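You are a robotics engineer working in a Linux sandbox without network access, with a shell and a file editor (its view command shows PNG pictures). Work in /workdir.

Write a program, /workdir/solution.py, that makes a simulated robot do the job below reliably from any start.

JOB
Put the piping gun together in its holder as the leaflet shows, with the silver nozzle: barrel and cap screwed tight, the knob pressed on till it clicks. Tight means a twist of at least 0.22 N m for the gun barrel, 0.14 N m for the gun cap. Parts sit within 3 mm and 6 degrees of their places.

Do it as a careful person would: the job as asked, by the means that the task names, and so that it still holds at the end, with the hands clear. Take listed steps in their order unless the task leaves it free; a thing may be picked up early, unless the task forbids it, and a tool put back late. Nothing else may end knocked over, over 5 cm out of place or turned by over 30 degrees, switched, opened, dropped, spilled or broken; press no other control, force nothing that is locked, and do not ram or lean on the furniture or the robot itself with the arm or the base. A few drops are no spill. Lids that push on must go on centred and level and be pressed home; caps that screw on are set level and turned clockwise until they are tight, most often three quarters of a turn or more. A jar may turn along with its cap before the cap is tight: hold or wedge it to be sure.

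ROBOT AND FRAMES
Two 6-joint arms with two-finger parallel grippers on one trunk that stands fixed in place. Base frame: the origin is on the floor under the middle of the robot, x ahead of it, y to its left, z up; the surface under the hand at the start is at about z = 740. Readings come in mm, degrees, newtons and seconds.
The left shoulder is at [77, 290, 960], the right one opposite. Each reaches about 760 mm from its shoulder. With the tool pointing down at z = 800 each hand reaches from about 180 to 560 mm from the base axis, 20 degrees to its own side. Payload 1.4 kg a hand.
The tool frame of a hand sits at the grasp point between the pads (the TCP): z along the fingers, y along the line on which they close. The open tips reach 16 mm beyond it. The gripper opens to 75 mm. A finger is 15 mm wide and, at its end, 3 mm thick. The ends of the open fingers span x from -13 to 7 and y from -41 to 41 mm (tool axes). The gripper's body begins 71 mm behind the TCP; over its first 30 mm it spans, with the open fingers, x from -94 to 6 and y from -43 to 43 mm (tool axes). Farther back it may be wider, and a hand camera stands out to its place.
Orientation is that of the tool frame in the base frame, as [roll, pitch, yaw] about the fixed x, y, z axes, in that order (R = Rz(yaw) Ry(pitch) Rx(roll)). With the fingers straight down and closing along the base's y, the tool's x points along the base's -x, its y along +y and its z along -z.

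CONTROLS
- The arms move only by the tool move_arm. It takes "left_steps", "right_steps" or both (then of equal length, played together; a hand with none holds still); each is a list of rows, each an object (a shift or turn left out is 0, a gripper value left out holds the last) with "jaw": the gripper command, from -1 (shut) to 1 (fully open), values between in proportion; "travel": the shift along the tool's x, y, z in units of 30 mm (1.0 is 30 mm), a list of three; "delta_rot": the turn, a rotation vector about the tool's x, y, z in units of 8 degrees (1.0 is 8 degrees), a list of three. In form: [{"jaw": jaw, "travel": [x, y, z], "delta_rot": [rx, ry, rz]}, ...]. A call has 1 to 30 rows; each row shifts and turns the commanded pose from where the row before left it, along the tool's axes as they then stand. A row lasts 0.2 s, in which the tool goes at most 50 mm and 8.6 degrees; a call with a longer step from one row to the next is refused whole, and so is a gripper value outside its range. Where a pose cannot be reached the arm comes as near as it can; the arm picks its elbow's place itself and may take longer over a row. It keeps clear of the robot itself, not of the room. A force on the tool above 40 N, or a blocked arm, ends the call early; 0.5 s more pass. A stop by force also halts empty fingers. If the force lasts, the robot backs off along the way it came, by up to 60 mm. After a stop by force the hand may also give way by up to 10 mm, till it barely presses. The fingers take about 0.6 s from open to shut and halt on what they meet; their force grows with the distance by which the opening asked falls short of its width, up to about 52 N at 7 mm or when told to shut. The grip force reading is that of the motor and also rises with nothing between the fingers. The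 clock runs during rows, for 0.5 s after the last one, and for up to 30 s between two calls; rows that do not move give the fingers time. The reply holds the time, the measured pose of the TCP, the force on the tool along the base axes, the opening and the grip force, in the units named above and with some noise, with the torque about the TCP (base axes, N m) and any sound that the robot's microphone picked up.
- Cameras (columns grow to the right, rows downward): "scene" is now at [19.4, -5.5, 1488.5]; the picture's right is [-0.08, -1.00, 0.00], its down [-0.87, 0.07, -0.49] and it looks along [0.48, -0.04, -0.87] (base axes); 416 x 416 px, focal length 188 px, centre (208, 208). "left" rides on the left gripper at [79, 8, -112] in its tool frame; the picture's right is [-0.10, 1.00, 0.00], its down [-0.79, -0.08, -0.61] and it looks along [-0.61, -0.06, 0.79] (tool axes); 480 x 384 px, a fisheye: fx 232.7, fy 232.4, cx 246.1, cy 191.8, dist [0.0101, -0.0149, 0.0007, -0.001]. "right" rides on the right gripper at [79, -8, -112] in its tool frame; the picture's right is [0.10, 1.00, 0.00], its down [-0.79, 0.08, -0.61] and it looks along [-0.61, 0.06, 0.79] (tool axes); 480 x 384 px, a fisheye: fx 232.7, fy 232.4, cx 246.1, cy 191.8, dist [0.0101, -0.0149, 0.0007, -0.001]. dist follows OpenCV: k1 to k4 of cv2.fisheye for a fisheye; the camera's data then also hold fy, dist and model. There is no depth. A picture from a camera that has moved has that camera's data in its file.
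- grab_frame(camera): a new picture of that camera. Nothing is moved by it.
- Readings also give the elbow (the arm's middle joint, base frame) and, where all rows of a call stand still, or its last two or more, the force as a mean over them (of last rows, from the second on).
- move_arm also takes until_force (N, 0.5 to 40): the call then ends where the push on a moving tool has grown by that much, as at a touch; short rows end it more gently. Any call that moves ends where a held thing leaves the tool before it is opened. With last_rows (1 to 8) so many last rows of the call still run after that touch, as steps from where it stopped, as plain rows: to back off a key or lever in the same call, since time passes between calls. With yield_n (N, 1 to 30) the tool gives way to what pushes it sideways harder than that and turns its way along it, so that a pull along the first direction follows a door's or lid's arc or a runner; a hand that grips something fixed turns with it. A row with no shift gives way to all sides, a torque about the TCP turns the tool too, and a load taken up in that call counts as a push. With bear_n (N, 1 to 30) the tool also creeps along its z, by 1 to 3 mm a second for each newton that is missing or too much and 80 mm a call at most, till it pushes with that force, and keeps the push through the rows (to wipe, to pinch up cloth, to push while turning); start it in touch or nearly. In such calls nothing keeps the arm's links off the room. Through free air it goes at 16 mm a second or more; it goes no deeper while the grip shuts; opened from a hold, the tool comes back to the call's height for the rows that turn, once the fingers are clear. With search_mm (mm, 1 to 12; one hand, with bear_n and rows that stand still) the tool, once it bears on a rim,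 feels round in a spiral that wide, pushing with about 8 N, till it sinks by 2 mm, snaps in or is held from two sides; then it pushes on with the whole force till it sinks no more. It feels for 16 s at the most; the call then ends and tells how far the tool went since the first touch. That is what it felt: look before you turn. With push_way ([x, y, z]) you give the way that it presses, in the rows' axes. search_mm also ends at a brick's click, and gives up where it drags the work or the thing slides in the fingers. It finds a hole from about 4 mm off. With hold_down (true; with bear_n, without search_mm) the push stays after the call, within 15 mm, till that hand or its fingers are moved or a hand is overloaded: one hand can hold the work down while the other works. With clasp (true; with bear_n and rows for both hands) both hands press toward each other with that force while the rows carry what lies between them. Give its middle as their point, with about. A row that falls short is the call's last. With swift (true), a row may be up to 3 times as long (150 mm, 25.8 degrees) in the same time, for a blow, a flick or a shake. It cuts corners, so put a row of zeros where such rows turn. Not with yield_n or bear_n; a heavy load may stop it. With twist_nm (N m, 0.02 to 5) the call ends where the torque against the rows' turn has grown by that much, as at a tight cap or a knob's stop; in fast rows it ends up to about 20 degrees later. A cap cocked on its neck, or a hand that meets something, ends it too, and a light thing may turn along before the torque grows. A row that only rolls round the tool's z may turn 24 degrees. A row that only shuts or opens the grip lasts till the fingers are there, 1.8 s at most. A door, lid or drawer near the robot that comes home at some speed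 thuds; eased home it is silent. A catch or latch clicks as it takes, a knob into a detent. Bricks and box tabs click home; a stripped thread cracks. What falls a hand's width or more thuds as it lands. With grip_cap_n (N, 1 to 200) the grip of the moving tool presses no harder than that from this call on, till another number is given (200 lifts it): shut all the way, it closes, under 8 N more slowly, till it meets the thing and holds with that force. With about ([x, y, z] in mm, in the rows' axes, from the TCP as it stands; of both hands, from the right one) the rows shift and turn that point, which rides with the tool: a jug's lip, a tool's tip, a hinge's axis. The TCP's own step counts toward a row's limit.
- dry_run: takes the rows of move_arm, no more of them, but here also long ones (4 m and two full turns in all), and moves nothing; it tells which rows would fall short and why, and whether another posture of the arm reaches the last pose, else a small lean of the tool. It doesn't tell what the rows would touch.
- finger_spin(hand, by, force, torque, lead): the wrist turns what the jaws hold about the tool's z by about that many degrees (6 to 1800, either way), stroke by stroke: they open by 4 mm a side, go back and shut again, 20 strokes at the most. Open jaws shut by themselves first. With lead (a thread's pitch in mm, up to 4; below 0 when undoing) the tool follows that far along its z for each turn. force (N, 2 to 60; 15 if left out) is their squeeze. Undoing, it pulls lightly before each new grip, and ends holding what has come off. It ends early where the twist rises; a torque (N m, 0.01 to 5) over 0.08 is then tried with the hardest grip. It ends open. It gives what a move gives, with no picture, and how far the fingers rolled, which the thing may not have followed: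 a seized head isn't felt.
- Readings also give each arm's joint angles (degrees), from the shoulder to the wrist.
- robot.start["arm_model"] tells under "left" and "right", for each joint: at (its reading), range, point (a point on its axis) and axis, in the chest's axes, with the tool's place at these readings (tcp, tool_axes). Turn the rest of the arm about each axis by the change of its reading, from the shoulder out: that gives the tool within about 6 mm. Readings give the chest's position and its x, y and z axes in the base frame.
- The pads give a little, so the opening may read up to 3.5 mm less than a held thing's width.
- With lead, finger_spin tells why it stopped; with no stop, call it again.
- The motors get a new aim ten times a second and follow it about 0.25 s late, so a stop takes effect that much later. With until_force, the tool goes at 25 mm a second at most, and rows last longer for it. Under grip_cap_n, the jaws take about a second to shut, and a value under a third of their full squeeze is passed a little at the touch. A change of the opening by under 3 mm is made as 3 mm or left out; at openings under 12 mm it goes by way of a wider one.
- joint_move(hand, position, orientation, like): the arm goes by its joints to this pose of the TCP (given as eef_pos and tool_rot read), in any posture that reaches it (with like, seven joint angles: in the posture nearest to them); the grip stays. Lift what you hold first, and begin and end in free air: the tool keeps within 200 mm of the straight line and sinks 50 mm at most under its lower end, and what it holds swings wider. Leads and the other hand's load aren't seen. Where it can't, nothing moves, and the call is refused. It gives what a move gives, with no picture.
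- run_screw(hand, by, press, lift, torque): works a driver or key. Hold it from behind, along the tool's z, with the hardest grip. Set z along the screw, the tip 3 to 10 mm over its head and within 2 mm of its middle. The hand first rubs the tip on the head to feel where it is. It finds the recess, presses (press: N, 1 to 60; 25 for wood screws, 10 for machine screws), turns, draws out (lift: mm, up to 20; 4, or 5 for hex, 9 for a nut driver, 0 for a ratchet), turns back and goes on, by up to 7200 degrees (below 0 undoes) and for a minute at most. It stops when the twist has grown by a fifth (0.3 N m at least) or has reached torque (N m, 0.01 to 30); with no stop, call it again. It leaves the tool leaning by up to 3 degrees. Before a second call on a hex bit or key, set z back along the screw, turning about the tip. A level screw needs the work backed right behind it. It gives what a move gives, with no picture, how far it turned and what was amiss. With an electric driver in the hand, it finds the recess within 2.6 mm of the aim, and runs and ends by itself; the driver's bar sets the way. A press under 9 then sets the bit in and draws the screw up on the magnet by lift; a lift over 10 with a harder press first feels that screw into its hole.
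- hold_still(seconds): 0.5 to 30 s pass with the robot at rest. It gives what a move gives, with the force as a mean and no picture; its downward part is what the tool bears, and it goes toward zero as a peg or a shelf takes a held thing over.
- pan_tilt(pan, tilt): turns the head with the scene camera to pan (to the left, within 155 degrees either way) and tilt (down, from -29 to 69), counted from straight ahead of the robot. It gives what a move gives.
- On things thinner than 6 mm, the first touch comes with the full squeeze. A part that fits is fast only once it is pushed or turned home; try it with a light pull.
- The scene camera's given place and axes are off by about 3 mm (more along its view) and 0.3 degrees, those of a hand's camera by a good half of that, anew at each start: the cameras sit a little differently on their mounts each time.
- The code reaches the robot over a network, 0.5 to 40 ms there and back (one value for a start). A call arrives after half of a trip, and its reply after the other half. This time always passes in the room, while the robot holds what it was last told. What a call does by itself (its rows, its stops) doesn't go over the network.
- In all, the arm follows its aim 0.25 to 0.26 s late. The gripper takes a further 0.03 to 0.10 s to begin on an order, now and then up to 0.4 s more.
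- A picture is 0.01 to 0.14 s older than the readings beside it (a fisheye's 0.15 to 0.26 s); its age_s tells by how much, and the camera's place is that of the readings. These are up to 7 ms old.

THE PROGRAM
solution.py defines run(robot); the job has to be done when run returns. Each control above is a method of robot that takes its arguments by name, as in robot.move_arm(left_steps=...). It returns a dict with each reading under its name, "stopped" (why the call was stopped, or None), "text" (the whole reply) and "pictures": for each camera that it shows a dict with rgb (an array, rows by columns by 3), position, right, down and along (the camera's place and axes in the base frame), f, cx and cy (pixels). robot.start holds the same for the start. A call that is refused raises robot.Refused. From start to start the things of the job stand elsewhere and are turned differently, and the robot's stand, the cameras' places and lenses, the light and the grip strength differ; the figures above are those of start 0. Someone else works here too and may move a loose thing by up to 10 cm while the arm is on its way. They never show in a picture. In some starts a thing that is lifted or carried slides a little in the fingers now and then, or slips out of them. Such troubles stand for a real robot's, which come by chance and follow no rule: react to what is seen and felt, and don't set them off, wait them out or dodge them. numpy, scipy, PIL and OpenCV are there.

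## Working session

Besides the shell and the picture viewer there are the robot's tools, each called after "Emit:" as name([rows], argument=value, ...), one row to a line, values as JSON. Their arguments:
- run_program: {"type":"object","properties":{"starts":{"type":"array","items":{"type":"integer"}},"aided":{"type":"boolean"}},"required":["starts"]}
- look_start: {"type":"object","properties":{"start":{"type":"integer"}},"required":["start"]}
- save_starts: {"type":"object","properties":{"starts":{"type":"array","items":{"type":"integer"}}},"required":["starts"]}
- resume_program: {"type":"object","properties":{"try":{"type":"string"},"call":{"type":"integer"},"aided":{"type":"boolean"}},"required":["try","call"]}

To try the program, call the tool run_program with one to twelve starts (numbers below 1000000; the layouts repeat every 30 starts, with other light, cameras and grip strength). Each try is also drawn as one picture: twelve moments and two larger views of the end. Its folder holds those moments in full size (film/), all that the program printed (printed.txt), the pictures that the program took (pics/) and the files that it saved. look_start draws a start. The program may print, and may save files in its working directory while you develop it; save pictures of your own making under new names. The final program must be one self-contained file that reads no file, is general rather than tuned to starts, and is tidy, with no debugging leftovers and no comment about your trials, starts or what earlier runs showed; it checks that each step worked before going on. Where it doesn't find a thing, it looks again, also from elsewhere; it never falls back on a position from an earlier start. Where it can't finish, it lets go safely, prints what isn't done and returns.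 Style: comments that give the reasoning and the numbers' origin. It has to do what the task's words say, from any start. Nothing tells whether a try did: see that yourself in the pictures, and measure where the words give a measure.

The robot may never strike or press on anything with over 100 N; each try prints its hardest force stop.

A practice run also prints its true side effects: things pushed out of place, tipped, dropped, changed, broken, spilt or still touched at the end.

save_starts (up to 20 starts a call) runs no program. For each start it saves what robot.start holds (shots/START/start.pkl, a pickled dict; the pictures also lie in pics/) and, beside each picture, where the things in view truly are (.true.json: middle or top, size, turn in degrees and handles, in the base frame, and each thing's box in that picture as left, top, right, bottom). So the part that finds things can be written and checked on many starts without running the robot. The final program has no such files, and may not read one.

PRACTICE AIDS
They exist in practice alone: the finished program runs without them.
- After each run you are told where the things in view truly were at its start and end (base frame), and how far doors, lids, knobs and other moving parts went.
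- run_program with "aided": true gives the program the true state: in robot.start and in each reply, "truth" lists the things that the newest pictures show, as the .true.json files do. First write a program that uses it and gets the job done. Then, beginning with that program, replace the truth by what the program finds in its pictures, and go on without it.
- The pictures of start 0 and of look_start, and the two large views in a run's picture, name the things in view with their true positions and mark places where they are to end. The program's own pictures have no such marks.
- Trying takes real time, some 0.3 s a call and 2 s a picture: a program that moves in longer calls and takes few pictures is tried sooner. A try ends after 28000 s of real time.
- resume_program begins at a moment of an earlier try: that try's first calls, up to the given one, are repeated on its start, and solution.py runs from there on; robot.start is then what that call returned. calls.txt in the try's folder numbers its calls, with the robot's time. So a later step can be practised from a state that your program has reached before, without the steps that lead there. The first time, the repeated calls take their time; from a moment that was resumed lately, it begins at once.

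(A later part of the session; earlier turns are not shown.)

```bash
cd /workdir && sed -n 1081,1570p solution.py
```

```text
class Bench:
    """Where things are: the known ones by name and pose, all else as two maps of covered ground."""

    def __init__(self):
        self.places = {}
        self.open_cells = None       # cells of the map on which a part may lie
        self.tall = None             # cells that something tall covers
        self.foreign = np.zeros(MAP_SIZE, bool)      # cells next to the mill's small parts
        self.clutter = []            # (distance to the nearest covered cell, height)
        self.rng = np.random.default_rng(0)

    def map_table(self, top, covered):
        # Only the leaflets and the mill's body are over 130 mm across both ways.
        tall = cv2.morphologyEx(covered.astype(np.uint8), cv2.MORPH_OPEN, np.ones((33, 33)))
        self.tall = ndimage.binary_dilation(tall, iterations=4) & covered
        self.open_cells = top & ~self.tall

    def map_clutter(self, low):
        # The nozzle block and the mill's small parts are some 40 mm high, the leaflets 270.
        self.clutter = [(ndimage.distance_transform_edt(~cells) * MAP_CELL, TABLE + height)
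                        for cells, height in ((low, 42), (self.tall, 270)) if cells.any()]

    def fence_off(self):
        """What lies far out to begin with is the mill's, whose crank could pass for a fallen nozzle."""
        far = norm(map_cells() - self.places["holder"][:2, 3]) > 410
        for aside, _ in self.clutter:
            self.foreign |= far & (aside < 40)

    def free_spots(self, name, wanted):
        """Three bare places of the table, well apart and as near as may be to the wanted one."""
        spots = map_cells()[ndimage.binary_erosion(self.open_cells, iterations=18)]
        room = self.gaps(np.c_[spots, np.full(len(spots), TABLE + 10)], name) - length_of(name) / 2
        merit = np.minimum(room, 80) - norm(spots - wanted) / 5
        found = []
        for _ in range(3):
            found.append(spots[merit.argmax()])
            merit[norm(spots - found[-1]) < 70] = -np.inf
        return found

    def distances(self, points):
        """name: the distance of each point from that thing."""
        found = {"table": points[..., 2] - TABLE}
        for k, (aside, top) in enumerate(self.clutter):
            found[k] = np.hypot(on_map(aside, points), np.maximum(points[..., 2] - top, 0))
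        blocks = [(name, pose @ shift(centre), half, is_round) for name, pose in self.places.items()
                  for centre, half, is_round in SHAPES[name].blocks]
        for name, *block in blocks + [("robot", *MAST), ("robot", *SLAB)]:
            found[name] = np.minimum(found.get(name, np.inf), distance_from(points, *block))
        return found

    def gaps(self, points, name):
        """The distance of each point from all that stands on the table but the named part."""
        return np.min([d for n, d in self.distances(points).items() if n not in (name, "table")], 0)

    def view_gap(self, eyes, target, name):
        """By how much the lines of sight to a point clear all but the named part."""
        return self.gaps(np.linspace(eyes, target, 24)[:-4], name).min(0)

    def room(self, arm, q, width, near=(), load=None):
        """The arm's clearance in each posture. Fingers and load may touch the things in near."""
        frames = arm.model.links(q)
        close = [finger_balls(width)]
        if load is not None:
            name, held = load
            for centre, (r, _, h), _ in SHAPES[name].blocks:
                for z in np.linspace(-h, h, int(h / 10) + 2):
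                    ring = np.c_[hexagon(r * np.sqrt(3)), np.full(6, z)] + centre
                    close.append(np.c_[carry(held, ring), np.full(6, 2)])
        close = np.vstack(close)
        balls = np.vstack([close, BODY_BALLS, [*carry(arm.model.mount, -10 * Z), CAMERA_RADIUS]])
        groups = {-1: balls, **ARM_BALLS}
        points = np.concatenate([carry(frames[k], group[:, :3]) for k, group in groups.items()], -2)
        radii = np.vstack(list(groups.values()))[:, 3]
        gaps = [(distance - radii)[..., len(close) if name in near else 0:]
                for name, distance in self.distances(points).items()]
        # The robot keeps clear of itself by its own readings, which want only a quarter of the margin.
        frames = links(arm.side, q)
        own = carry(inverse(frames[1]) @ frames[-1], GUARD[:, :3])
        own[..., 2] -= np.clip(own[..., 2], 0, UPPER_ARM)
        own = np.minimum(norm(own) - UPPER_ARM_RADIUS,
                         distance_from(carry(frames[-1], GUARD[:, :3]), *CORE))
        return np.min([gap.min(-1) for gap in gaps + [4 * (own - GUARD[:, 3])]], 0)

    def costs(self, arm, tools, rise, width, near=(), load=None, least=2):
        """How awkward it is to work at each of these poses, coming down by rise; inf if impossible."""
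        q = np.array([arm.model.angles(shift(0, 0, z) @ tools)
                      for z in np.linspace(0, rise, int(np.ceil(rise / 30)) + 1)])
        reach, cost = joint_room(q).min(0), np.full(len(tools), np.inf)
        ok = reach > 3
        if ok.any():
            q = q[:, ok]
            room = self.room(arm, q, width, near, load).min(0)
            cost[ok] = np.where(room < least, np.inf,
                                2 * ramp(reach[ok], 18, 3) ** 2 + 4 * ramp(room, least + 22, least) ** 2
                                + (q[0, :, 5] / 90) ** 2 + ((q[0, :, 4] - 90) / 45) ** 2
                                + ramp(q[0, :, 0], 30, 70)       # reaching across the robot's middle
                                + sum(2 * ramp(norm(q[0] - bad), 30, 10) for bad in arm.mishaps))
        return cost

    def route(self, arm, goal, width):
        """Postures that lead to the goal with room to spare: the shortest way over a random roadmap."""
        load = (arm.holds, arm.held) if arm.holds else None
        ends = np.array([arm.q, goal])
        tools, ends_room = arm.model.tool(ends), self.room(arm, ends, width, load=load)
        # Stops on the way: above or behind either end, drawn in from it toward the shoulder, and
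        # between the two with the arm raised.
        rng = self.rng
        rise = rng.uniform(10, 150, (40, 1, 1))
        inward = (SHOULDER * [1, arm.side, 1] - tools[:, :3, 3]) * (1, 1, 0)
        drawn = shift(rng.uniform(0, .5, (20, 1, 1)) * inward + rng.uniform(0, 90, (20, 1, 1)) * Z) @ tools
        lifted = (shift(rise * Z) @ tools @ shift(-rise * Z * rng.uniform(0, 2, (40, 1, 1)) ** 2)
                  @ turn(1, -rise[..., 0] * rng.uniform(0, .15, (40, 1))))
        between = ends[0] + rng.uniform(-.1, 1.1, (120, 1)) * (goal - ends[0]) + rng.uniform(
            0, 1, (120, 1)) * rng.normal((0, -20, -5, 0, 0, 0), (10, 10, 14, 18, 12, 12), (120, 6))
        near_ends = arm.model.angles(np.vstack([shift(rise[:8] * Z) @ tools, lifted, drawn]))
        stops = np.vstack([near_ends.reshape(-1, 6), between])
        stops = stops[joint_room(stops) > 2]

        for margin, slope, tries in ((25, .25, 250), (12, .1, 500), (4, 0, 2500)):
            def is_free(q):
                # Near an end that has less room than the margin, as much as it has will do.
                away = norm(arm.model.tool(q)[:, None, :3, 3] - tools[:, :3, 3])
                need = np.minimum((ends_room - 1 + slope * away).min(-1), margin)
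                return self.room(arm, q, width, load=load) >= need

            nodes = np.vstack([ends, stops[is_free(stops)]])
            length = norm((nodes[:, None] - nodes) * (1, 1, 1, .8, .6, .5)) + 12    # 12 for a halt
            tested = set()
            for _ in range(tries):
                total, before = csgraph.dijkstra(length, indices=1, return_predecessors=True)
                if total[0] > 1e4:
                    break
                path = [0]
                while path[-1] != 1:
                    path.append(before[path[-1]])
                for a, b in zip(path, path[1:]):
                    count = int(np.abs(nodes[a] - nodes[b]).max() / 1.5) + 2
                    if (a, b) not in tested and not is_free(np.linspace(nodes[a], nodes[b], count)).all():
                        length[a, b] = length[b, a] = 1e5
                        break
                    tested.add((a, b))
                else:
                    return nodes[path[1:]]
        raise Trouble("no free way for the arm")


# ---------------------------------------------------------------- the parts

@dataclass
class Part:
    """Heights are those of its lower end over the table, from the sizes of what lies below it."""
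    width: float         # between the pads
    holds: tuple         # z on the part at which it may be pinched, the best first
    clear: float         # height at which it clears the gun so far
    entry: float         # height at which its close fit begins
    rest: float          # height at which it is let go
    seat: float          # height when it is home
    slack: float = 3.5   # by how much it may stop short of rest and still count as in
    proof: float = .33   # share of its edges that shows it to be there; less for white on white
    lifts: tuple = ()    # further holds, good only for laying it down in another way
    twist: float = 0     # N m to tighten it to: over twice what is asked, for the reading is rough


# In the leaflet's order. The nozzle is let go where the fingers meet the collar, its tip in the hole.
PARTS = {
    "collar": Part(49, (19.5,), 58, 58, 50, 50, lifts=(10,)),
    "nozzle": Part(39, (32,), 72, 56, 52.5, 21.5, slack=9, proof=.25, lifts=(19,)),
    "barrel": Part(40, (62, 76, 45), 72, 72, 64, 55, proof=.24, lifts=(20,), twist=.5),
    "plunger": Part(12, (116,), 145, 145, 57.5, 57.5, proof=.22, lifts=(85, 55, 35)),
    "cap": Part(52, (12.5,), 193, 178, 142, 133, lifts=(7,), twist=.36),
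    "sleeve": Part(23, (13,), 193, 193, 151, 151),
    "knob": Part(34, (15,), 193, 193, 184, 183.5),
}
# Parts that are open at one end: a radius inside that mouth, one on its rim, and whether it faces up.
MOUTHS = {"collar": (18, 24.5, True), "cap": (17, 23.5, False), "knob": (2, 9, False)}
SQUEEZE = 35                                     # N, for carrying
CONE_SQUEEZE = 6                                 # N; more wedges the nozzle's cone out of the pads
NUDGE = 70                                       # mm of a push that begins 15 mm behind the part
THREAD_LEAD = 3                                  # mm a turn, on both threads
PARKED = np.array([-50., 0, 100, 70, 90, 0])     # out to the side, clear of the head's view
# Leans of the fingers against a part's axis. At 20 degrees the arm reaches farther than with the
# fingers straight down, and the hand's camera still sees the holder; a lying part needs more.
PITCHES = (20, 30, 10, 0, -15, -30, -45, -55, -65, 40, 50, 60, 70, 80, 90)


@dataclass
class Grip:
    arm: Arm
    tool: np.ndarray
    hold: float          # z on the part
    width: float         # to which the fingers open for it


def is_parked(arm):
    return np.abs(arm.q - PARKED).max() <= 3


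def pinch(hold, pitch):
    """The tool's pose in a part's frame."""
    return shift(0, 0, hold) @ turn(1, -pitch) @ DOWN @ shift(-PINCH)


def width_at(name, hold):
    """Between the pads. A nozzle that stands on its flange can only be taken by its cone."""
    return 25 if name == "nozzle" and hold < 30 else PARTS[name].width


def can_shut(name, hold, pitch):
    """Whether the fingers shut there without meeting a wider piece, such as the plunger's head."""
    width = width_at(name, hold)
    balls = finger_balls(width)
    points = carry(pinch(hold, pitch), balls[:, :3])
    return all((distance_from(points, shift(centre), half, True) > balls[:, 3] + 4).all()
               for centre, half, _ in SHAPES[name].blocks if 2 * half[0] > width + 10)


def spins(name):
    """Turns about its axis that leave a part looking the same."""
    return turn(2, np.arange(0, 360, 60 if name == "collar" else 10))


def opening(name, gap=11):
    return min(75, PARTS[name].width + 2 * gap)


def world_doubt(pose, about, *deviations):
    """A covariance given in the base's axes about a point, in the thing's own frame."""
    A = adjoint(inverse(pose) @ shift(about))
    return A @ spread(*deviations) @ A.T


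def grid(reach, step, first=X, second=Y):
    d = np.arange(-reach, reach + step / 2, step)
    return shift((d[:, None, None] * first + d[:, None] * second).reshape(-1, 3))


# ---------------------------------------------------------------- looking about

class Scout:
    """Moves the arms about the bench and keeps its picture of the bench up to date."""

    def __init__(self, robot):
        self.robot = robot
        self.arms = [Arm(robot, name) for name in SIDE]
        self.bench = Bench()
        self.places = self.bench.places
        self.done = []               # the parts that are home and fast
        self.eyes = []               # the places from which the hands have looked
        self.rng = np.random.default_rng(0)

    def missing(self):
        return [name for name in PARTS if name not in self.done]

    def home(self, z):
        return self.places["holder"] @ shift(0, 0, z)

    def off_axis(self, pose):
        return norm((pose - self.places["holder"])[:2, 3])

    # ---- moving

    def travel(self, arm, tool, width=None):
        """Takes an arm round all obstacles to a pose; the other one makes way first."""
        for other in self.arms:
            if other is not arm:
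                self.park(other)
        self.move(arm, arm.model.angles(tool), width)

    def move(self, arm, goal, width=None):
        if joint_room(goal) < 0:
            raise Trouble("the pose is out of the arm's reach")
        arm.anchor()
        arm.glide(self.bench.route(arm, goal, max(arm.width, width or 0)), width=width)

    def park(self, arm):
        if not is_parked(arm):
            self.move(arm, PARKED)

    # ---- the head's camera

    def overview(self, pan=0, tilt=56):
        self.robot.pan_tilt(pan=pan, tilt=tilt)
        return Colours(Picture(self.robot.grab_frame(camera="scene")["pictures"]["scene"]),
                       norm((map_cells() - (420, 0)) / (220, 330)) < 1)      # in front of the robot

    def first_survey(self):
        for arm in self.arms:                # nothing is known yet, but the way out is level and high
            arm.anchor()
            arm.glide([PARKED])
        for pan, tilt in ((0, 56), (15, 48), (-15, 64)):
            view = self.overview(pan, tilt)
            self.bench.map_table(*view.table_top())
            view.keep_to(self.bench.open_cells)
            found = view.candidates("holder")
            if found and found[0][0] > .6:
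                break
        else:
            raise Trouble("the holder is not in sight")
        holder = view.picture.fit("holder", found[0][1], spread(3, 3, .1, .01, .01, 6), {},
                                  reaches=(1.5,) * 3).pose
        self.places["holder"] = holder = shift(*holder[:2, 3], TABLE) @ turn(2, heading(holder[:3, 0]))
        for arm in self.arms:
            arm.model.allow_for(holder, spread(4, 4, 1, .2, .2, 1))
        self.sort_out(view)
        self.bench.fence_off()

    def survey(self):
        for arm in self.arms:
            self.park(arm)
        return self.sort_out(self.overview())

    def leave_out_gun(self, view):
        view.keep_to(self.bench.open_cells & ~self.bench.foreign)
        for name in ("holder", *self.done):
            view.seen &= ~view.outline(name, self.places[name], 3)

    def sort_out(self, view):
        """Notes where the loose parts and all other things are; gives each part's likely poses."""
        self.leave_out_gun(view)
        found = view.assign(self.missing(), self.places["holder"])
        self.places.update({name: options[0][1] for name, options in found.items()})
        covered = view.table_top()[1] & self.bench.open_cells
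        for name, pose in self.places.items():
            covered &= ~Picture.lookup(view.outline(name, pose, 9), view.cell_pixels)
        self.bench.map_clutter(ndimage.binary_opening(covered, iterations=2))
        return found

    # ---- the hands' cameras

    def viewpoints(self, arm, target, spot, count, tilt=0, pitches=(-5, 45)):
        """Tool poses with the target near a spot (mean, scatter) of the tool's frame."""
        azimuth = heading(target - SHOULDER * [1, arm.side, 1])
        yaw, pitch, roll = self.rng.uniform((-80, pitches[0], -tilt), (80, pitches[1], tilt), (count, 3)).T
        return (shift(target) @ turn(2, azimuth + yaw) @ turn(0, roll) @ turn(1, -pitch) @ DOWN
                @ shift(-np.add(spot[0], self.rng.uniform(-1, 1, (count, 3)) * spot[1])))

    def look_at(self, target, distance, name, pitches=(-25, 45), facing=Z):
        """Takes the nearer hand to where nothing but the named part blocks its view of a point.

        Gives that arm, or None if neither gets there.
        """
        options = []
        for arm in self.arms:
            tools = self.viewpoints(arm, target, ((15, 0, distance), (5, 5, 15)), 120, pitches=pitches)
            eyes = carry(tools, arm.model.mount[:3, 3])
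            cost = (self.bench.costs(arm, tools, 0, 75, least=20)
                    + 4 * ramp(self.bench.view_gap(eyes, target, name), 35, 0)
                    + angle_between(eyes - target, facing) * norm(facing) / 30
                    + sum(3 * ramp(norm(eyes - eye), 110, 40) for eye in self.eyes[-2:])    # a new side
                    + norm(target - SHOULDER * [1, arm.side, 1]) / 100)
            options.append((-cost.min(), arm, tools[cost.argmin()]))
        merit, arm, tool = best(options)
        if merit == -np.inf:
            return None
        self.travel(arm, tool, 75)
        self.eyes.append(carry(tool, arm.model.mount[:3, 3]))
        return arm

    def check_on_holder(self, arm, picture, search=False):
        """Corrects the arm's calibration, and with it the picture's pose, by the holder in it."""
        holder, start = self.places["holder"], None
        others = {**self.places, arm.holds: arm.load} if arm.holds else self.places
        if search:
            a = np.arange(-13, 13.1)
            sweep = (turn(0, a)[:, None] @ turn(1, a)).reshape(-1, 4, 4)
            start = best(picture.best_of("holder", picture.pose @ turn(2, roll) @ sweep
                                         @ inverse(picture.pose) @ holder, others)
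                         for roll in (-6, -3, 0, 3, 6))[1]
        A = adjoint(inverse(holder) @ picture.pose)
        fit = picture.fit("holder", holder, 4 * A @ arm.model.camera_doubt(arm.q) @ A.T, others, start,
                          (6, 4, 3, 2, 2, 1.5) if search else (4, 3, 2, 1.5))
        if fit.score < .38:
            return False
        A = adjoint(inverse(fit.pose) @ picture.pose)
        arm.model.learn(arm.q, holder @ inverse(fit.pose) @ picture.pose, A.T @ fit.information @ A)
        picture.pose = arm.model.camera(arm.q)[0]
        return True

    def calibrate(self, arm):
        """Looks at the holder from six sides, each the one that the arm is least sure of."""
        target, good = carry(self.places["holder"], 35 * Z), 0
        for _ in range(14):
            spot = ((5, 0, 150), (10, 10, 20)) if good == 0 else ((15, 0, 135), (30, 55, 45))
            tools = self.viewpoints(arm, target, spot, 80, tilt=20 * (good > 0))
            cost = self.bench.costs(arm, tools, 0, 75, least=45 if good < 2 else 25)
            postures = arm.model.angles(tools)
            for k in np.flatnonzero(cost < np.inf) if good else ():
                cost[k] = .3 * cost[k] - np.log(np.linalg.det(arm.model.camera_doubt(postures[k])))
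            if cost.min() == np.inf:
                continue
            self.travel(arm, tools[cost.argmin()], 75)
            good += self.check_on_holder(arm, arm.look(), search=True)
            if good == 6:
                return
        raise Trouble(f"the {arm.name} hand's camera does not make out the holder")

    def fit_at_rest(self, picture, name, guess, reach, turns=(0,), propped=False):
        """Fits a resting part, which may be off the guess by reach and by these turns."""
        middle = shift(middle_of(name, guess))
        start = best(picture.best_of(name, grid(reach, 2) @ middle @ turn(2, a) @ inverse(middle) @ guess,
                                     self.places) for a in turns)[1]
        height, tilt = (8, 8) if propped else (1.5, .6)
        doubt = world_doubt(start, middle_of(name, start), 5, 5, height, tilt, tilt, 8)
        fit = picture.fit(name, start, doubt, self.places, reaches=(6, 5, 4) * propped + (4, 3, 2, 2, 1.5))
        if name == "nozzle" and is_lying(start):     # its flanks, a third of its edges, mirror the table
            fit.score *= 1.5
        return fit

    def judge(self, view, name, guess, propped=False):
        """(Merit, fit, overlap with its colour) for one way in which a part might rest."""
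        picture = view.picture
        turns = (-5, 0, 5) if is_lying(guess) else range(0, 60, 6) if name == "collar" else (0,)
        fit = self.fit_at_rest(picture, name, guess, 8, turns, propped)
        overlap = view.match(name, fit.pose, view.tint(name), reach=1)[0]
        merit = fit.score + .5 * overlap - .12 * propped         # a freer fit always gains a little
        if name in MOUTHS:                                       # the outline hardly tells the ends apart
            inner, outer, mouth_up = MOUTHS[name]
            facing = top_toward(name, fit.pose, picture.pose[:3, 3])
            hollow = picture.hollow(fit.pose, inner, outer, length_of(name) * (facing > 0))
            merit -= .4 * ramp(abs(facing), .2, .4) * abs(hollow - ((facing > 0) == mouth_up))
        return merit, fit, overlap

    def is_neighbour(self, view, name, fit, overlap):
        """Whether another loose part that was seen at that place fits its colour or its edges better."""
        pixels = view.pixels(carry(fit.pose, skin(name)))
        rivals = [(other, pose) for other, pose in self.places.items()
                  if other != name and other in self.missing()
                  and Picture.lookup(view.outline(other, pose, 6), pixels).mean() > .5]
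        return any(view.match(other, pose, view.tint(other))[0] > overlap
                   or self.fit_at_rest(view.picture, other, pose, 10).score > fit.score
                   for other, pose in rivals)

    def recognise(self, picture, name, target):
        """The pose of a loose part near a point, if its edges, its colour and its surroundings agree."""
        view = Colours(picture, self.bench.open_cells)
        self.leave_out_gun(view)
        by_colour = [pose for _, pose in ranked(way for ways in view.patches(name, 10) for way in ways)
                     if norm(middle_of(name, pose) - target) < 80]
        pixel = picture.pixels(middle_of(name, by_colour[0]) if by_colour else target)

        def at_pixel(way):
            middle = middle_of(name, way)
            return shift(picture.on_level(pixel, middle[2]) - middle) @ way

        by_edges = ranked(picture.best_of(name, grid(24, 2) @ at_pixel(way), self.places)
                          for way in resting_poses(name, 15))
        guesses = ([pose for pose in by_colour if is_lying(pose)][:4] + [pose for _, pose in by_edges[:3]]
                   + [pose for pose in by_colour if not is_lying(pose)][:4])
        options = [self.judge(view, name, guess) for guess in guesses]
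        if name in MOUTHS:
            options.append(self.judge(view, name, best(options)[1].pose @ end_for_end(name)))
        if by_colour and best(options)[1].score < .42:
            tint = view.tint(name)
            propped = ranked(view.match(name, at_pixel(way), tint) for way in propped_poses(name))
            options += [self.judge(view, name, guess, propped=True)
                        for guess in [pose for _, pose in propped[:12]] + [self.places[name]]]
        _, fit, overlap = best(options)
        if (fit.score < .3 or overlap < .4 or view.table_around(name, fit.pose) < .3
                or self.is_neighbour(view, name, fit, overlap)):
            return None
        if name != "barrel":
            return fit.pose
        (merit, pose), (other, _) = ranked(
            (end.score + picture.last_line(end.pose, self.places) / 2, end.pose)
            for end in (fit, self.fit_at_rest(picture, name, fit.pose @ end_for_end(name), 2)))
        return pose if merit - other > .06 else None

    def inspect(self, name):
        """Measures from close by where a loose part is and which way up; tells whether it is there.

        If it does not rest as the parts are laid out, two views have to agree. Of a short part that
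        lies, the second has to show an end: the nozzle's mouth, else the one toward the robot.
        """
        facing, seen = Z, False
        for look in range(5):
            guess = self.places[name]
            target = middle_of(name, guess)
            arm = self.look_at(target, 85 + .6 * length_of(name), name, facing=facing)
            pose = arm and self.recognise(arm.look(), name, target)
            if pose is None:
                if look and not seen:
                    break
                continue
            self.places[name], axis = pose, pose[:3, 2]
            agree = norm(middle_of(name, pose) - target) < 8 and angle_between(axis, guess[:3, 2]) < 15
            telling = name not in MOUTHS or abs(top_toward(name, pose, self.eyes[-1])) > .4
            if as_laid_out(name, pose) or seen and agree and telling:
                return True
            seen = True
            if is_lying(pose) and name in ("nozzle", *MOUTHS):
```

```bash
cd /workdir && sed -n 1571,2059p solution.py
```

```text
                facing = Z + axis * (1 if name == "nozzle" else -1.5 * np.sign(axis[0]))
        return False

    def search(self, name):
        """Likely poses of a part: by the head's camera, then by the hands' over each patch of the table."""
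        last = self.places.get(name)
        for _, pose in self.survey().get(name, [])[:2]:
            yield pose
        if last is not None and self.off_axis(last) > 40:
            yield shift(0, 0, min(0, TABLE + 20 - last[2, 3])) @ last
        for offset in ((90, 0), (60, -190), (60, 190), (-130, -190), (-130, 190), (-130, 0)):
            arm = self.look_at(self.home(0)[:3, 3] + (*offset, 0), 190, name, pitches=(-10, 20))
            if not arm:
                continue
            view = Colours(arm.look(), self.bench.open_cells)
            self.leave_out_gun(view)
            for _, pose in view.assign(self.missing(), self.places["holder"]).get(name, [])[:1]:
                yield pose

    def find(self, name):
        for pose in self.search(name):
            self.places[name] = pose
            if self.inspect(name):
                return
        raise Trouble(f"the {name} is nowhere to be seen")

    def measure_load(self, arm, picture):
        """Updates the held part's pose in the hand.

        Its weight, or a push from below, slides it up or down but hardly swings it about the pads.
        The camera cannot well tell a swing from a shift, so the fit is told as much.
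        """
        name, tool = arm.holds, picture.pose @ inverse(arm.model.lens())
        if not arm.spans(arm.span):
            raise Trouble(f"the {name} has slipped out")
        A, up = adjoint(inverse(arm.taken) @ shift(PINCH)), unit(tool[2, :3] * (1, 0, 1))
        slide = A @ np.r_[3 * up, 0, 0, 0]
        doubt = A @ spread(2.5, 1.5, 2.5, 1, 1.5, 1) @ A.T + np.outer(slide, slide)
        slid = picture.best_of(name, tool @ shift(np.outer(np.arange(-9, 9.1, 1.5), up)) @ arm.taken, {})[1]
        fits = [picture.fit(name, tool @ arm.taken, doubt, {}, start) for start in (tool @ arm.held, slid)]
        fit = max(fits, key=lambda fit: fit.score)
        if fit.score > .3:
            arm.held = inverse(tool) @ fit.pose

    def measure_on_gun(self, arm, name):
        """Looks for a part on the gun's axis; notes its pose and tells whether it is there."""
        picture, part = arm.look(), PARTS[name]
        self.check_on_holder(arm, picture)
        heights = np.arange(part.seat - 3, (part.rest if part.twist else part.seat) + 10)
        start = picture.best_of(name, self.home(0) @ shift(np.outer(heights, Z)), self.places)[1]
        fit = picture.fit(name, start, world_doubt(start, middle_of(name, start), .7, .7, 1.5, 1.5, 1.5, 3),
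                          self.places, reaches=(3, 2, 2, 1.5))
        there = fit.score > part.proof and (name != "nozzle" or picture.steel_in(self.places["collar"]))
        if there:
            self.places[name] = fit.pose
        return there

    def sits(self, name, highest):
        """Whether the part, as last measured, stands on the gun's axis no higher than that."""
        pose = self.places[name]
        return (self.off_axis(pose) < 2.5 and angle_between(pose[:3, 2], Z) < 4
                and pose[2, 3] - TABLE < highest)

    def confirm(self, name, highest, arm=None):
        """Whether pictures show it sitting so: from where the arm is, else from two other places."""
        for k in range(arm is None, 3):
            if k:
                top = PARTS[name].seat + length_of(name)
                arm = self.look_at(carry(self.home(top), -10 * Z), 80, name,
                                   pitches=(-15, 10) if name == "nozzle" else (0, 30))
            if arm and self.measure_on_gun(arm, name) and self.sits(name, highest):
                return True
        return False


# ---------------------------------------------------------------- the job

class Job(Scout):

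    # ---- choosing grips

    def grips(self, name, pose, pitches, holds, least):
        """(Cost, grip) of the best way to pinch a resting part, for each arm, lean and hold."""
        spun = pose
        if is_lying(pose) and name != "collar":
            spun = pose @ turn(2, heading(pose[2, :2]))      # so that one of the spins closes level
        for arm, pitch, (rank, hold) in product(self.arms, pitches, enumerate(holds)):
            if not can_shut(name, hold, pitch):
                continue
            tools = spun @ spins(name) @ pinch(hold, pitch)
            tools = tools[(tools[:, 2, 2] < -.45) & (np.abs(tools[:, 2, 1]) < .55)]
            if not len(tools):
                continue
            eyes = carry(tools, arm.model.mount[:3, 3]) + 18 * Z
            blind, options = ramp(self.bench.view_gap(eyes, middle_of(name, pose), name), 12, 0), []
            for gap, penalty in ((11, 0), (5, 2.5)):         # the narrow opening is for a tight spot
                # Where the tips would touch the table, they take the part a little higher.
                width = opening(name, gap)
                tips = [(x, y, 16) for x in (-2, 7) for y in (-width / 2 - 3, width / 2 + 3)]
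                lift = np.maximum(0, TABLE + 2 - carry(tools, tips)[..., 2].min(1))
                raised = shift(np.outer(lift, Z)) @ tools
                cost = self.bench.costs(arm, raised, 45, width, (name, "table"), least=least)
                cost += np.where(lift < 5, 3 * np.abs(tools[:, 2, 1]) + lift / 3 + 4 * blind, np.inf)
                grip = Grip(arm, raised[cost.argmin()], hold, width)
                options.append((-cost.min() - penalty - rank, grip))
            merit, found = best(options)
            if merit > -np.inf:
                yield -merit + abs(pitch - 20) / 35, found

    def approaches(self, arm, name, held):
        """Tool poses that hold the part at rest on the gun, and what it costs to get there."""
        part = PARTS[name]
        tools = self.home(part.rest) @ spins(name) @ inverse(held)
        cost = self.bench.costs(arm, tools, part.clear + 20 - part.rest, opening(name, 7),
                                ("holder", name, *self.done))
        # The fingers may come close to the gun, but must not land on it before the part is in.
        balls = finger_balls(part.width)
        gaps = self.bench.distances(carry(shift(0, 0, part.slack) @ tools, balls[:, :3]))
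        lands = np.any([gaps[other] < balls[:, 3] for other in ("holder", *self.done)], (0, 2))
        return tools, np.where(lands, np.inf, cost)

    def direct_grip(self, name, pose, least=2):
        """The grip that best takes a part from this pose to the gun, or None."""
        options = [(-cost - self.approaches(grip.arm, name, inverse(grip.tool) @ pose)[1].min(), grip)
                   for cost, grip in self.grips(name, pose, PITCHES, PARTS[name].holds, least)]
        return best([(-np.inf, None)] + options)[1]

    def parkings(self, arm, name, held, drop=0):
        """Poses on the table to which this grip can take the part, or to within drop; the best first."""
        ways = [(way, is_lying(way) + 9 * is_upturned(way)) for way in resting_poses(name, 30)
                if name != "nozzle" or way[2, 2] < .7]                       # its tip is no stand
        # Between its camera and its body the hand cannot quite turn an upturned part on to its side.
        ways += [(way, 4) for way in toppling_poses(name)]
        options = []
        for spot, (way, penalty) in product(self.bench.free_spots(name, (400, 170 * arm.side)), ways):
            poses = shift(*spot, 0) @ way @ turn(2, np.arange(0, 360, 10))
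            poses = poses[(poses @ inverse(held))[:, 2, 2] < -.45]
            if len(poses):
                tools = shift(0, 0, drop) @ poses @ inverse(held)
                cost = self.bench.costs(arm, tools, 45 - drop, opening(name), (name, "table"))
                cost += 6 * np.abs(tools[:, 2, 1]) + penalty
                options.append((-cost.min(), poses[cost.argmin()]))
        return [pose for merit, pose in ranked(options)[:12] if merit > -np.inf]

    def choose_grip(self, name):
        """A grip that takes the part to the gun, or else one that lays it down in a better way, or None.

        The hand's outline is drawn some 4 mm too wide, which is given up where nothing else will do.
        """
        pose, holds, spare = self.places[name], PARTS[name].holds + PARTS[name].lifts, None
        for least in (2, -4):
            grip = self.direct_grip(name, pose, least)
            if grip:
                return grip
            for _, grip in ranked((-cost, grip) for cost, grip in
                                  self.grips(name, pose, range(-165, 181, 15), holds, least))[:16]:
                poses = self.parkings(grip.arm, name, inverse(grip.tool) @ pose)
                if any(is_upturned(pose) > is_upturned(parked) or self.direct_grip(name, parked)
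                       for parked in poses):
                    return grip
                if poses and not spare:
                    spare = grip
        return spare

    def in_the_way(self, name):
        """The loose part without which this one could be taken, or None."""
        here = middle_of(name, self.places[name])
        loose = [other for other in self.places if other not in ("holder", name, *self.done)]
        for other in sorted(loose, key=lambda other: norm(middle_of(other, self.places[other]) - here))[:2]:
            pose = self.places.pop(other)
            helps = self.choose_grip(name)
            self.places[other] = pose
            if helps and self.choose_grip(other):
                return other

    def plan_nudge(self, name):
        """The arm, its pose with shut fingers behind a part, and the way that gives the part most room."""
        middle, body = middle_of(name, self.places[name]), carry(self.places[name], skin(name)[::20])
        options = [(-np.inf, None, None, None)]
        for way in turn(2, np.arange(0, 360, 15))[:, :3, 0]:
            slid = body + np.linspace(0, NUDGE - 15, 6)[:, None, None] * way
            gaps = self.bench.gaps(slid, name).min(1)
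            if gaps.min() < gaps[0] - 3 or not on_map(self.bench.open_cells, middle + 2 * NUDGE * way):
                continue
            behind = (*(middle + way * (((body - middle) @ way).min() - 15))[:2], TABLE + 7)
            for arm in self.arms:
                tools = self.viewpoints(arm, behind, ((2, 0, 16), 0), 60, tilt=15, pitches=(-40, 30))
                cost = np.max([self.bench.costs(arm, shift(k * NUDGE * way) @ tools, 45, 0, ("table", name))
                               for k in (0, .5, 1)] + [self.bench.costs(arm, tools, 45, 0, ("table",))], 0)
                options.append((gaps[-1] / 5 - cost.min(), arm, tools[cost.argmin()], way))
        return best(options)[1:]

    # ---- picking and placing

    def make_room(self, name):
        """For a part that no grip takes: lays aside another one, or else pushes it out of its corner."""
        other = self.in_the_way(name)
        if other and self.inspect(other):
            return self.put_down(self.pick(other))
        arm, tool, way = self.plan_nudge(name)
        if arm:
            self.travel(arm, shift(0, 0, 45) @ tool, 0)
            arm.slide(shift(0, 0, 8) @ tool)
            arm.settle(tool, within=2, height=2)
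            arm.push(NUDGE * way, rows=15)
            arm.push(-10 * way)
            arm.rise(45)

    def pick(self, name):
        part, grip = PARTS[name], self.choose_grip(name)
        if not grip:
            self.make_room(name)
            raise Trouble(f"the {name} was where no grip takes it")
        arm, tool = grip.arm, grip.tool
        hold = Z * carry(inverse(self.places[name]) @ tool, PINCH)
        self.travel(arm, shift(0, 0, 45) @ tool, grip.width)
        # It may be moved while the hand is on its way, so it is measured again at the last moment,
        # unless something blocks the view, as the robot's slab does close by.
        for height in (18, 0):
            picture, before = arm.look(), self.places[name]
            fits = [self.fit_at_rest(picture, name, before, reach) for reach in (0, 6)]
            fit = max(fits, key=lambda fit: fit.score)
            if fit.score > part.proof:
                self.places[name] = fit.pose
                tool = shift(carry(fit.pose, hold) - carry(before, hold)) @ tool
            elif self.bench.view_gap(picture.pose[:3, 3], middle_of(name, before), name) > 5:
                raise Trouble(f"the {name} is no longer there")
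            if height:
                arm.slide(shift(0, 0, height) @ tool)
        arm.push(arm.miss(tool, PINCH) * (.8, .8, 1) + Z, rows=4)
        arm.settle(tool, within=1, height=1.2)
        span = width_at(name, grip.hold)
        arm.close(SQUEEZE if span == part.width else CONE_SQUEEZE)
        if not arm.spans(span):
            raise Trouble(f"the fingers have not got the {name}")
        held = inverse(arm.tool) @ self.places.pop(name)
        arm.holds, arm.span = name, span
        arm.taken = arm.held = shift(-Y * carry(held, hold)[1]) @ held     # the fingers centre it
        arm.rise(45)
        self.measure_load(arm, arm.look())
        return arm

    def let_go(self, arm):
        name = arm.holds
        arm.open(opening(name, 7))
        self.places[name], arm.holds = arm.load, None
        arm.rise(45)

    def put_down(self, arm):
        name = arm.holds
        poses = self.parkings(arm, name, arm.held) + self.parkings(arm, name, arm.held, drop=10)
        if not poses:
            raise Trouble(f"there is no place to put the {name} down")
        pose = next((pose for pose in poses if self.direct_grip(name, pose)), poses[0])
        self.travel(arm, shift(0, 0, 45) @ pose @ inverse(arm.held))
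        self.measure_load(arm, arm.look())
        arm.slide(shift(0, 0, 10) @ pose @ inverse(arm.held))
        arm.sink(pose @ inverse(arm.held), PINCH, np.inf, 2)
        self.let_go(arm)

    def tool_for(self, arm, z):
        """The tool's pose that has the held part on the gun's axis, with the least turn."""
        spin = heading((inverse(self.home(z)) @ arm.load)[:3, 0])
        if arm.holds == "collar":
            spin -= wrap(spin, 60)
        return self.home(z) @ turn(2, spin) @ inverse(arm.held)

    def take_aim(self, arm, z):
        """One picture gives both the holder and the held part, so the arm's own errors drop out."""
        for _ in range(2):
            arm.slide(self.tool_for(arm, z))
            before, picture = arm.load, arm.look()
            self.check_on_holder(arm, picture)
            self.measure_load(arm, picture)
            if norm((arm.load - before)[:2, 3]) < 2.5:
                return

    def lower(self, arm, tool):
        """Lowers the held part on to the gun; tells whether it went in as far as that pose."""
        part, foot = PARTS[arm.holds], arm.held[:3, 3]
        for radius in (0, 2.5, 5):
            if radius:
                arm.rub(radius)
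                arm.relax()
            if arm.sink(tool, foot, part.entry - part.rest - 3, 3.5) < part.slack:
                return True
            if norm(arm.miss(tool, foot)[:2]) > 4:           # it is not on the rim but beside it
                break
        return False

    def put_on(self, arm):
        name, part = arm.holds, PARTS[arm.holds]
        for either in self.arms:             # only a click from now on tells that this part is home
            either.heard = ""
        tools, cost = self.approaches(arm, name, arm.held)
        if cost.min() == np.inf:
            self.put_down(arm)
            raise Trouble(f"the {name} has to be taken anew")
        self.travel(arm, shift(0, 0, part.clear + 20 - part.rest) @ tools[cost.argmin()])
        self.take_aim(arm, part.clear + 14)
        # If it lands on a rim, it is tried again a little off: the chamfers catch about 1.5 mm.
        # The camera is less sure of how far ahead the part is than of how far aside.
        facing = turn(2, heading(self.home(0)[:3, 3] - carry(arm.tool, arm.model.mount[:3, 3])))
        for ahead, aside in ((0, 0), (0, 0), (1.8, 0), (-1.8, 0), (0, 1.4), (0, -1.4), (3.5, 0), (-3.5, 0)):
            self.take_aim(arm, part.entry + 8)
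            if self.lower(arm, shift(carry(facing, (ahead, aside, 0))) @ self.tool_for(arm, part.rest)):
                self.let_go(arm)
                return
            arm.relax()
            arm.rise(max(0, TABLE + part.entry + 8 - arm.load[2, 3]))
        arm.rise(part.clear + 12 - part.entry)
        self.put_down(arm)
        raise Trouble(f"the {name} does not go in")

    # ---- fastening

    def plan_stroke(self, name):
        """The arm, its poses 7.5 degrees apart round a part on the gun, and the one to come down to.

        A part that screws wants the longest easy turn. The knob wants the least lean: its 18 N bend
        the wrist by a third of the lean, and from 12 degrees on the arm counts as blocked.
        """
        options, hold = [], {"barrel": 76, "cap": 11.5, "knob": 15}[name]
        for arm in self.arms:
            azimuth = heading(self.places["holder"][:3, 3] - SHOULDER * [1, arm.side, 1])
            for pitch in (15, 25, 35, 45):
                tools = (shift(self.home(PARTS[name].seat)[:3, 3])
                         @ turn(2, azimuth - np.arange(-90, 91, 7.5)) @ pinch(hold, pitch))
                cost = self.bench.costs(arm, tools, 8, opening(name), (name, *self.done))
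                above = self.bench.costs(arm, tools, 40, opening(name), (name, *self.done))
                labels, count = ndimage.label(cost < 4)
                for run in (labels == k + 1 for k in range(count)):
                    if above[run].min() < np.inf:
                        gain = run.sum() - pitch / 6 if PARTS[name].twist else -pitch / 2
                        options.append((gain - above[run].min() - is_parked(arm),
                                        arm, tools[run], above[run].argmin()))
        if not options:
            raise Trouble(f"no hand reaches the {name} on the gun")
        return best(options)[1:]

    def twist(self, arm):
        """N m against a clockwise turn: the lesser of what the motors and what their lag tell.

        Turning freely they show 0.07 N m and 0.7 degrees; a degree more takes 0.155 N m or over.
        """
        lever = (arm.tool - self.places["holder"])[:3, 3] / 1000
        felt = (arm.reading("wrist_torque") + np.cross(lever, arm.reading("contact_force")))[2]
        lag = wrap(heading(arm.tool[:3, 1]) - heading(arm.model.tool(arm.aim)[:3, 1]))
        return min(felt - .07, .155 * (lag - .7))

    def swing_round(self, start, first, last):
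        """Poses from one clockwise angle about the gun's axis to another, a row apart."""
        axis = shift(self.places["holder"][:3, 3])
        angles = np.linspace(first, last, int(abs(last - first) / 7.6) + 2)[1:]
        return axis @ turn(2, -angles) @ inverse(axis) @ start

    def stroke(self, arm, name, start, sweep, step, squeeze, limit):
        """Grips and turns a part until the sweep ends or the twist passes the limit, and lets go."""
        arm.settle(start, within=1.5, height=2.5, tries=3)
        arm.close(squeeze)
        if not arm.spans(PARTS[name].width):
            raise Trouble(f"the fingers have not got the {name}")
        angle = twist = 0
        while angle < sweep and twist < limit:
            # The hand follows the thread down and bears on it with 2 N, so that it takes.
            drop, ahead = arm.miss(start, PINCH)[2] + TRAIL, min(sweep, angle + step)
            arm.follow(shift(0, 0, -drop) @ self.swing_round(start, angle, ahead), arm.give(-2 * Z, PINCH))
            angle, twist = ahead, self.twist(arm)
        arm.open(opening(name, 8))
        return angle, twist

    def screw(self, arm, name, tools, middle):
        """Runs it down with a grip so light that the pads slip at the stop, then tightens it slowly."""
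        part, sweep = PARTS[name], 7.5 * (len(tools) - 1)
        angle, left, snug = 7.5 * middle, 1.5 * 360 * (part.rest - part.seat) / THREAD_LEAD, False
        while left > 0:
            arm.follow(self.swing_round(tools[0], angle, 0))
            if snug:
                angle, twist = self.stroke(arm, name, tools[0], min(sweep, 50), 2, 45, part.twist)
            else:
                angle, twist = self.stroke(arm, name, tools[0], sweep, 15, 18, .12)
            if snug and twist >= part.twist:
                arm.follow(self.swing_round(tools[0], angle, 7.5 * middle))
                return
            left, snug = left - angle, twist >= .12
        raise Trouble(f"the {name}'s thread does not take")

    def press(self, arm, tool):
        """Pushes the knob down the rod, 2 N harder each time, until it is heard to click."""
        arm.settle(tool, within=1, height=1.5)
        arm.close(200)
        start = arm.q
        for force in range(4, 31, 2):
            arm.play([start + arm.give(-force * Z, PINCH)] * 2)
            if any(sound in either.heard for sound in ("snap", "click") for either in self.arms):
                arm.open(opening("knob", 8))
                return
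        raise Trouble("the knob does not click")

    def fasten(self, name):
        arm, tools, middle = self.plan_stroke(name)
        self.travel(arm, shift(0, 0, 40) @ tools[middle], opening(name))
        self.check_on_holder(arm, arm.look())
        arm.slide(tools[middle])
        if name == "knob":
            self.press(arm, tools[middle])
        else:
            self.screw(arm, name, tools, middle)
        arm.rise(40)
        return arm

    # ---- the steps in their order

    def recover(self, name):
        """After a trouble: lets go of a load that is lost or already in, and takes the hands up."""
        for arm in self.arms:
            if not is_parked(arm):
                arm.mishaps.append(arm.q)
                if arm.holds:
                    arm.play([arm.q] * 3)
                    is_in = self.off_axis(arm.load) < 3 and arm.load[2, 3] < TABLE + PARTS[name].rest + 1
                    if is_in or not arm.spans(arm.span):
                        self.places[arm.holds], arm.holds = arm.load, None
                if not arm.holds:
                    arm.open(max(opening(name), arm.width + 12))
                on_gun = arm.holds and self.off_axis(arm.load) < 15
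                arm.rise(max(10, TABLE + PARTS[name].clear + 20 - arm.load[2, 3]) if on_gun else 45)
                if arm.holds not in (None, name):
                    self.put_down(arm)

    def add(self, name):
        part = PARTS[name]
        loose = part.seat + 2.5 if name == "nozzle" else part.rest + 4
        arm = next((arm for arm in self.arms if arm.holds), None)
        near_gun = not arm and name in self.places and self.off_axis(self.places[name]) < 40
        if not (near_gun and self.confirm(name, loose)):     # an earlier attempt may have left it there
            if not arm:
                self.find(name)
                arm = self.pick(name)
            self.put_on(arm)
            if not self.confirm(name, loose, arm):
                raise Trouble(f"the {name} does not sit on the gun")
        if part.twist or name == "knob":
            if not self.confirm(name, part.seat + 2.5, self.fasten(name)):
                raise Trouble(f"the {name} is not home")
        self.places[name] = self.home(part.seat)
        self.done.append(name)

    def assemble(self):
        self.first_survey()
        for arm in self.arms:
            self.calibrate(arm)
        for name in PARTS:
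            for attempt in range(10):
                try:
                    if attempt:
                        self.recover(name)
                    self.add(name)
                    print(f"The {name} is in place.")
                    break
                except (Trouble, self.robot.Refused) as trouble:
                    print(f"Trouble: {trouble}.")
            else:
                raise Trouble(f"the {name} could not be fitted")

    def withdraw(self):
        for name in self.missing()[:1]:
            with suppress(Trouble, self.robot.Refused):
                self.recover(name)
        for arm in self.arms:
            try:
                if arm.holds:
                    self.put_down(arm)
            except (Trouble, self.robot.Refused):        # then straight down, on whatever is there
                arm.sink(shift(0, 0, TABLE - arm.load[2, 3]) @ arm.tool, PINCH, np.inf, 2)
                self.let_go(arm)
        for arm in self.arms:
            self.park(arm)


def run(robot):
    job = Job(robot)
    for step in (job.assemble, job.withdraw):
        try:
            step()
        except Exception as trouble:         # whatever ends the job, the hands are to get clear
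            print(f"Stopped: {trouble}.")
    left = job.missing()
    print(f"Not done: {', '.join(left)}." if left else "The piping gun is put together.")
```

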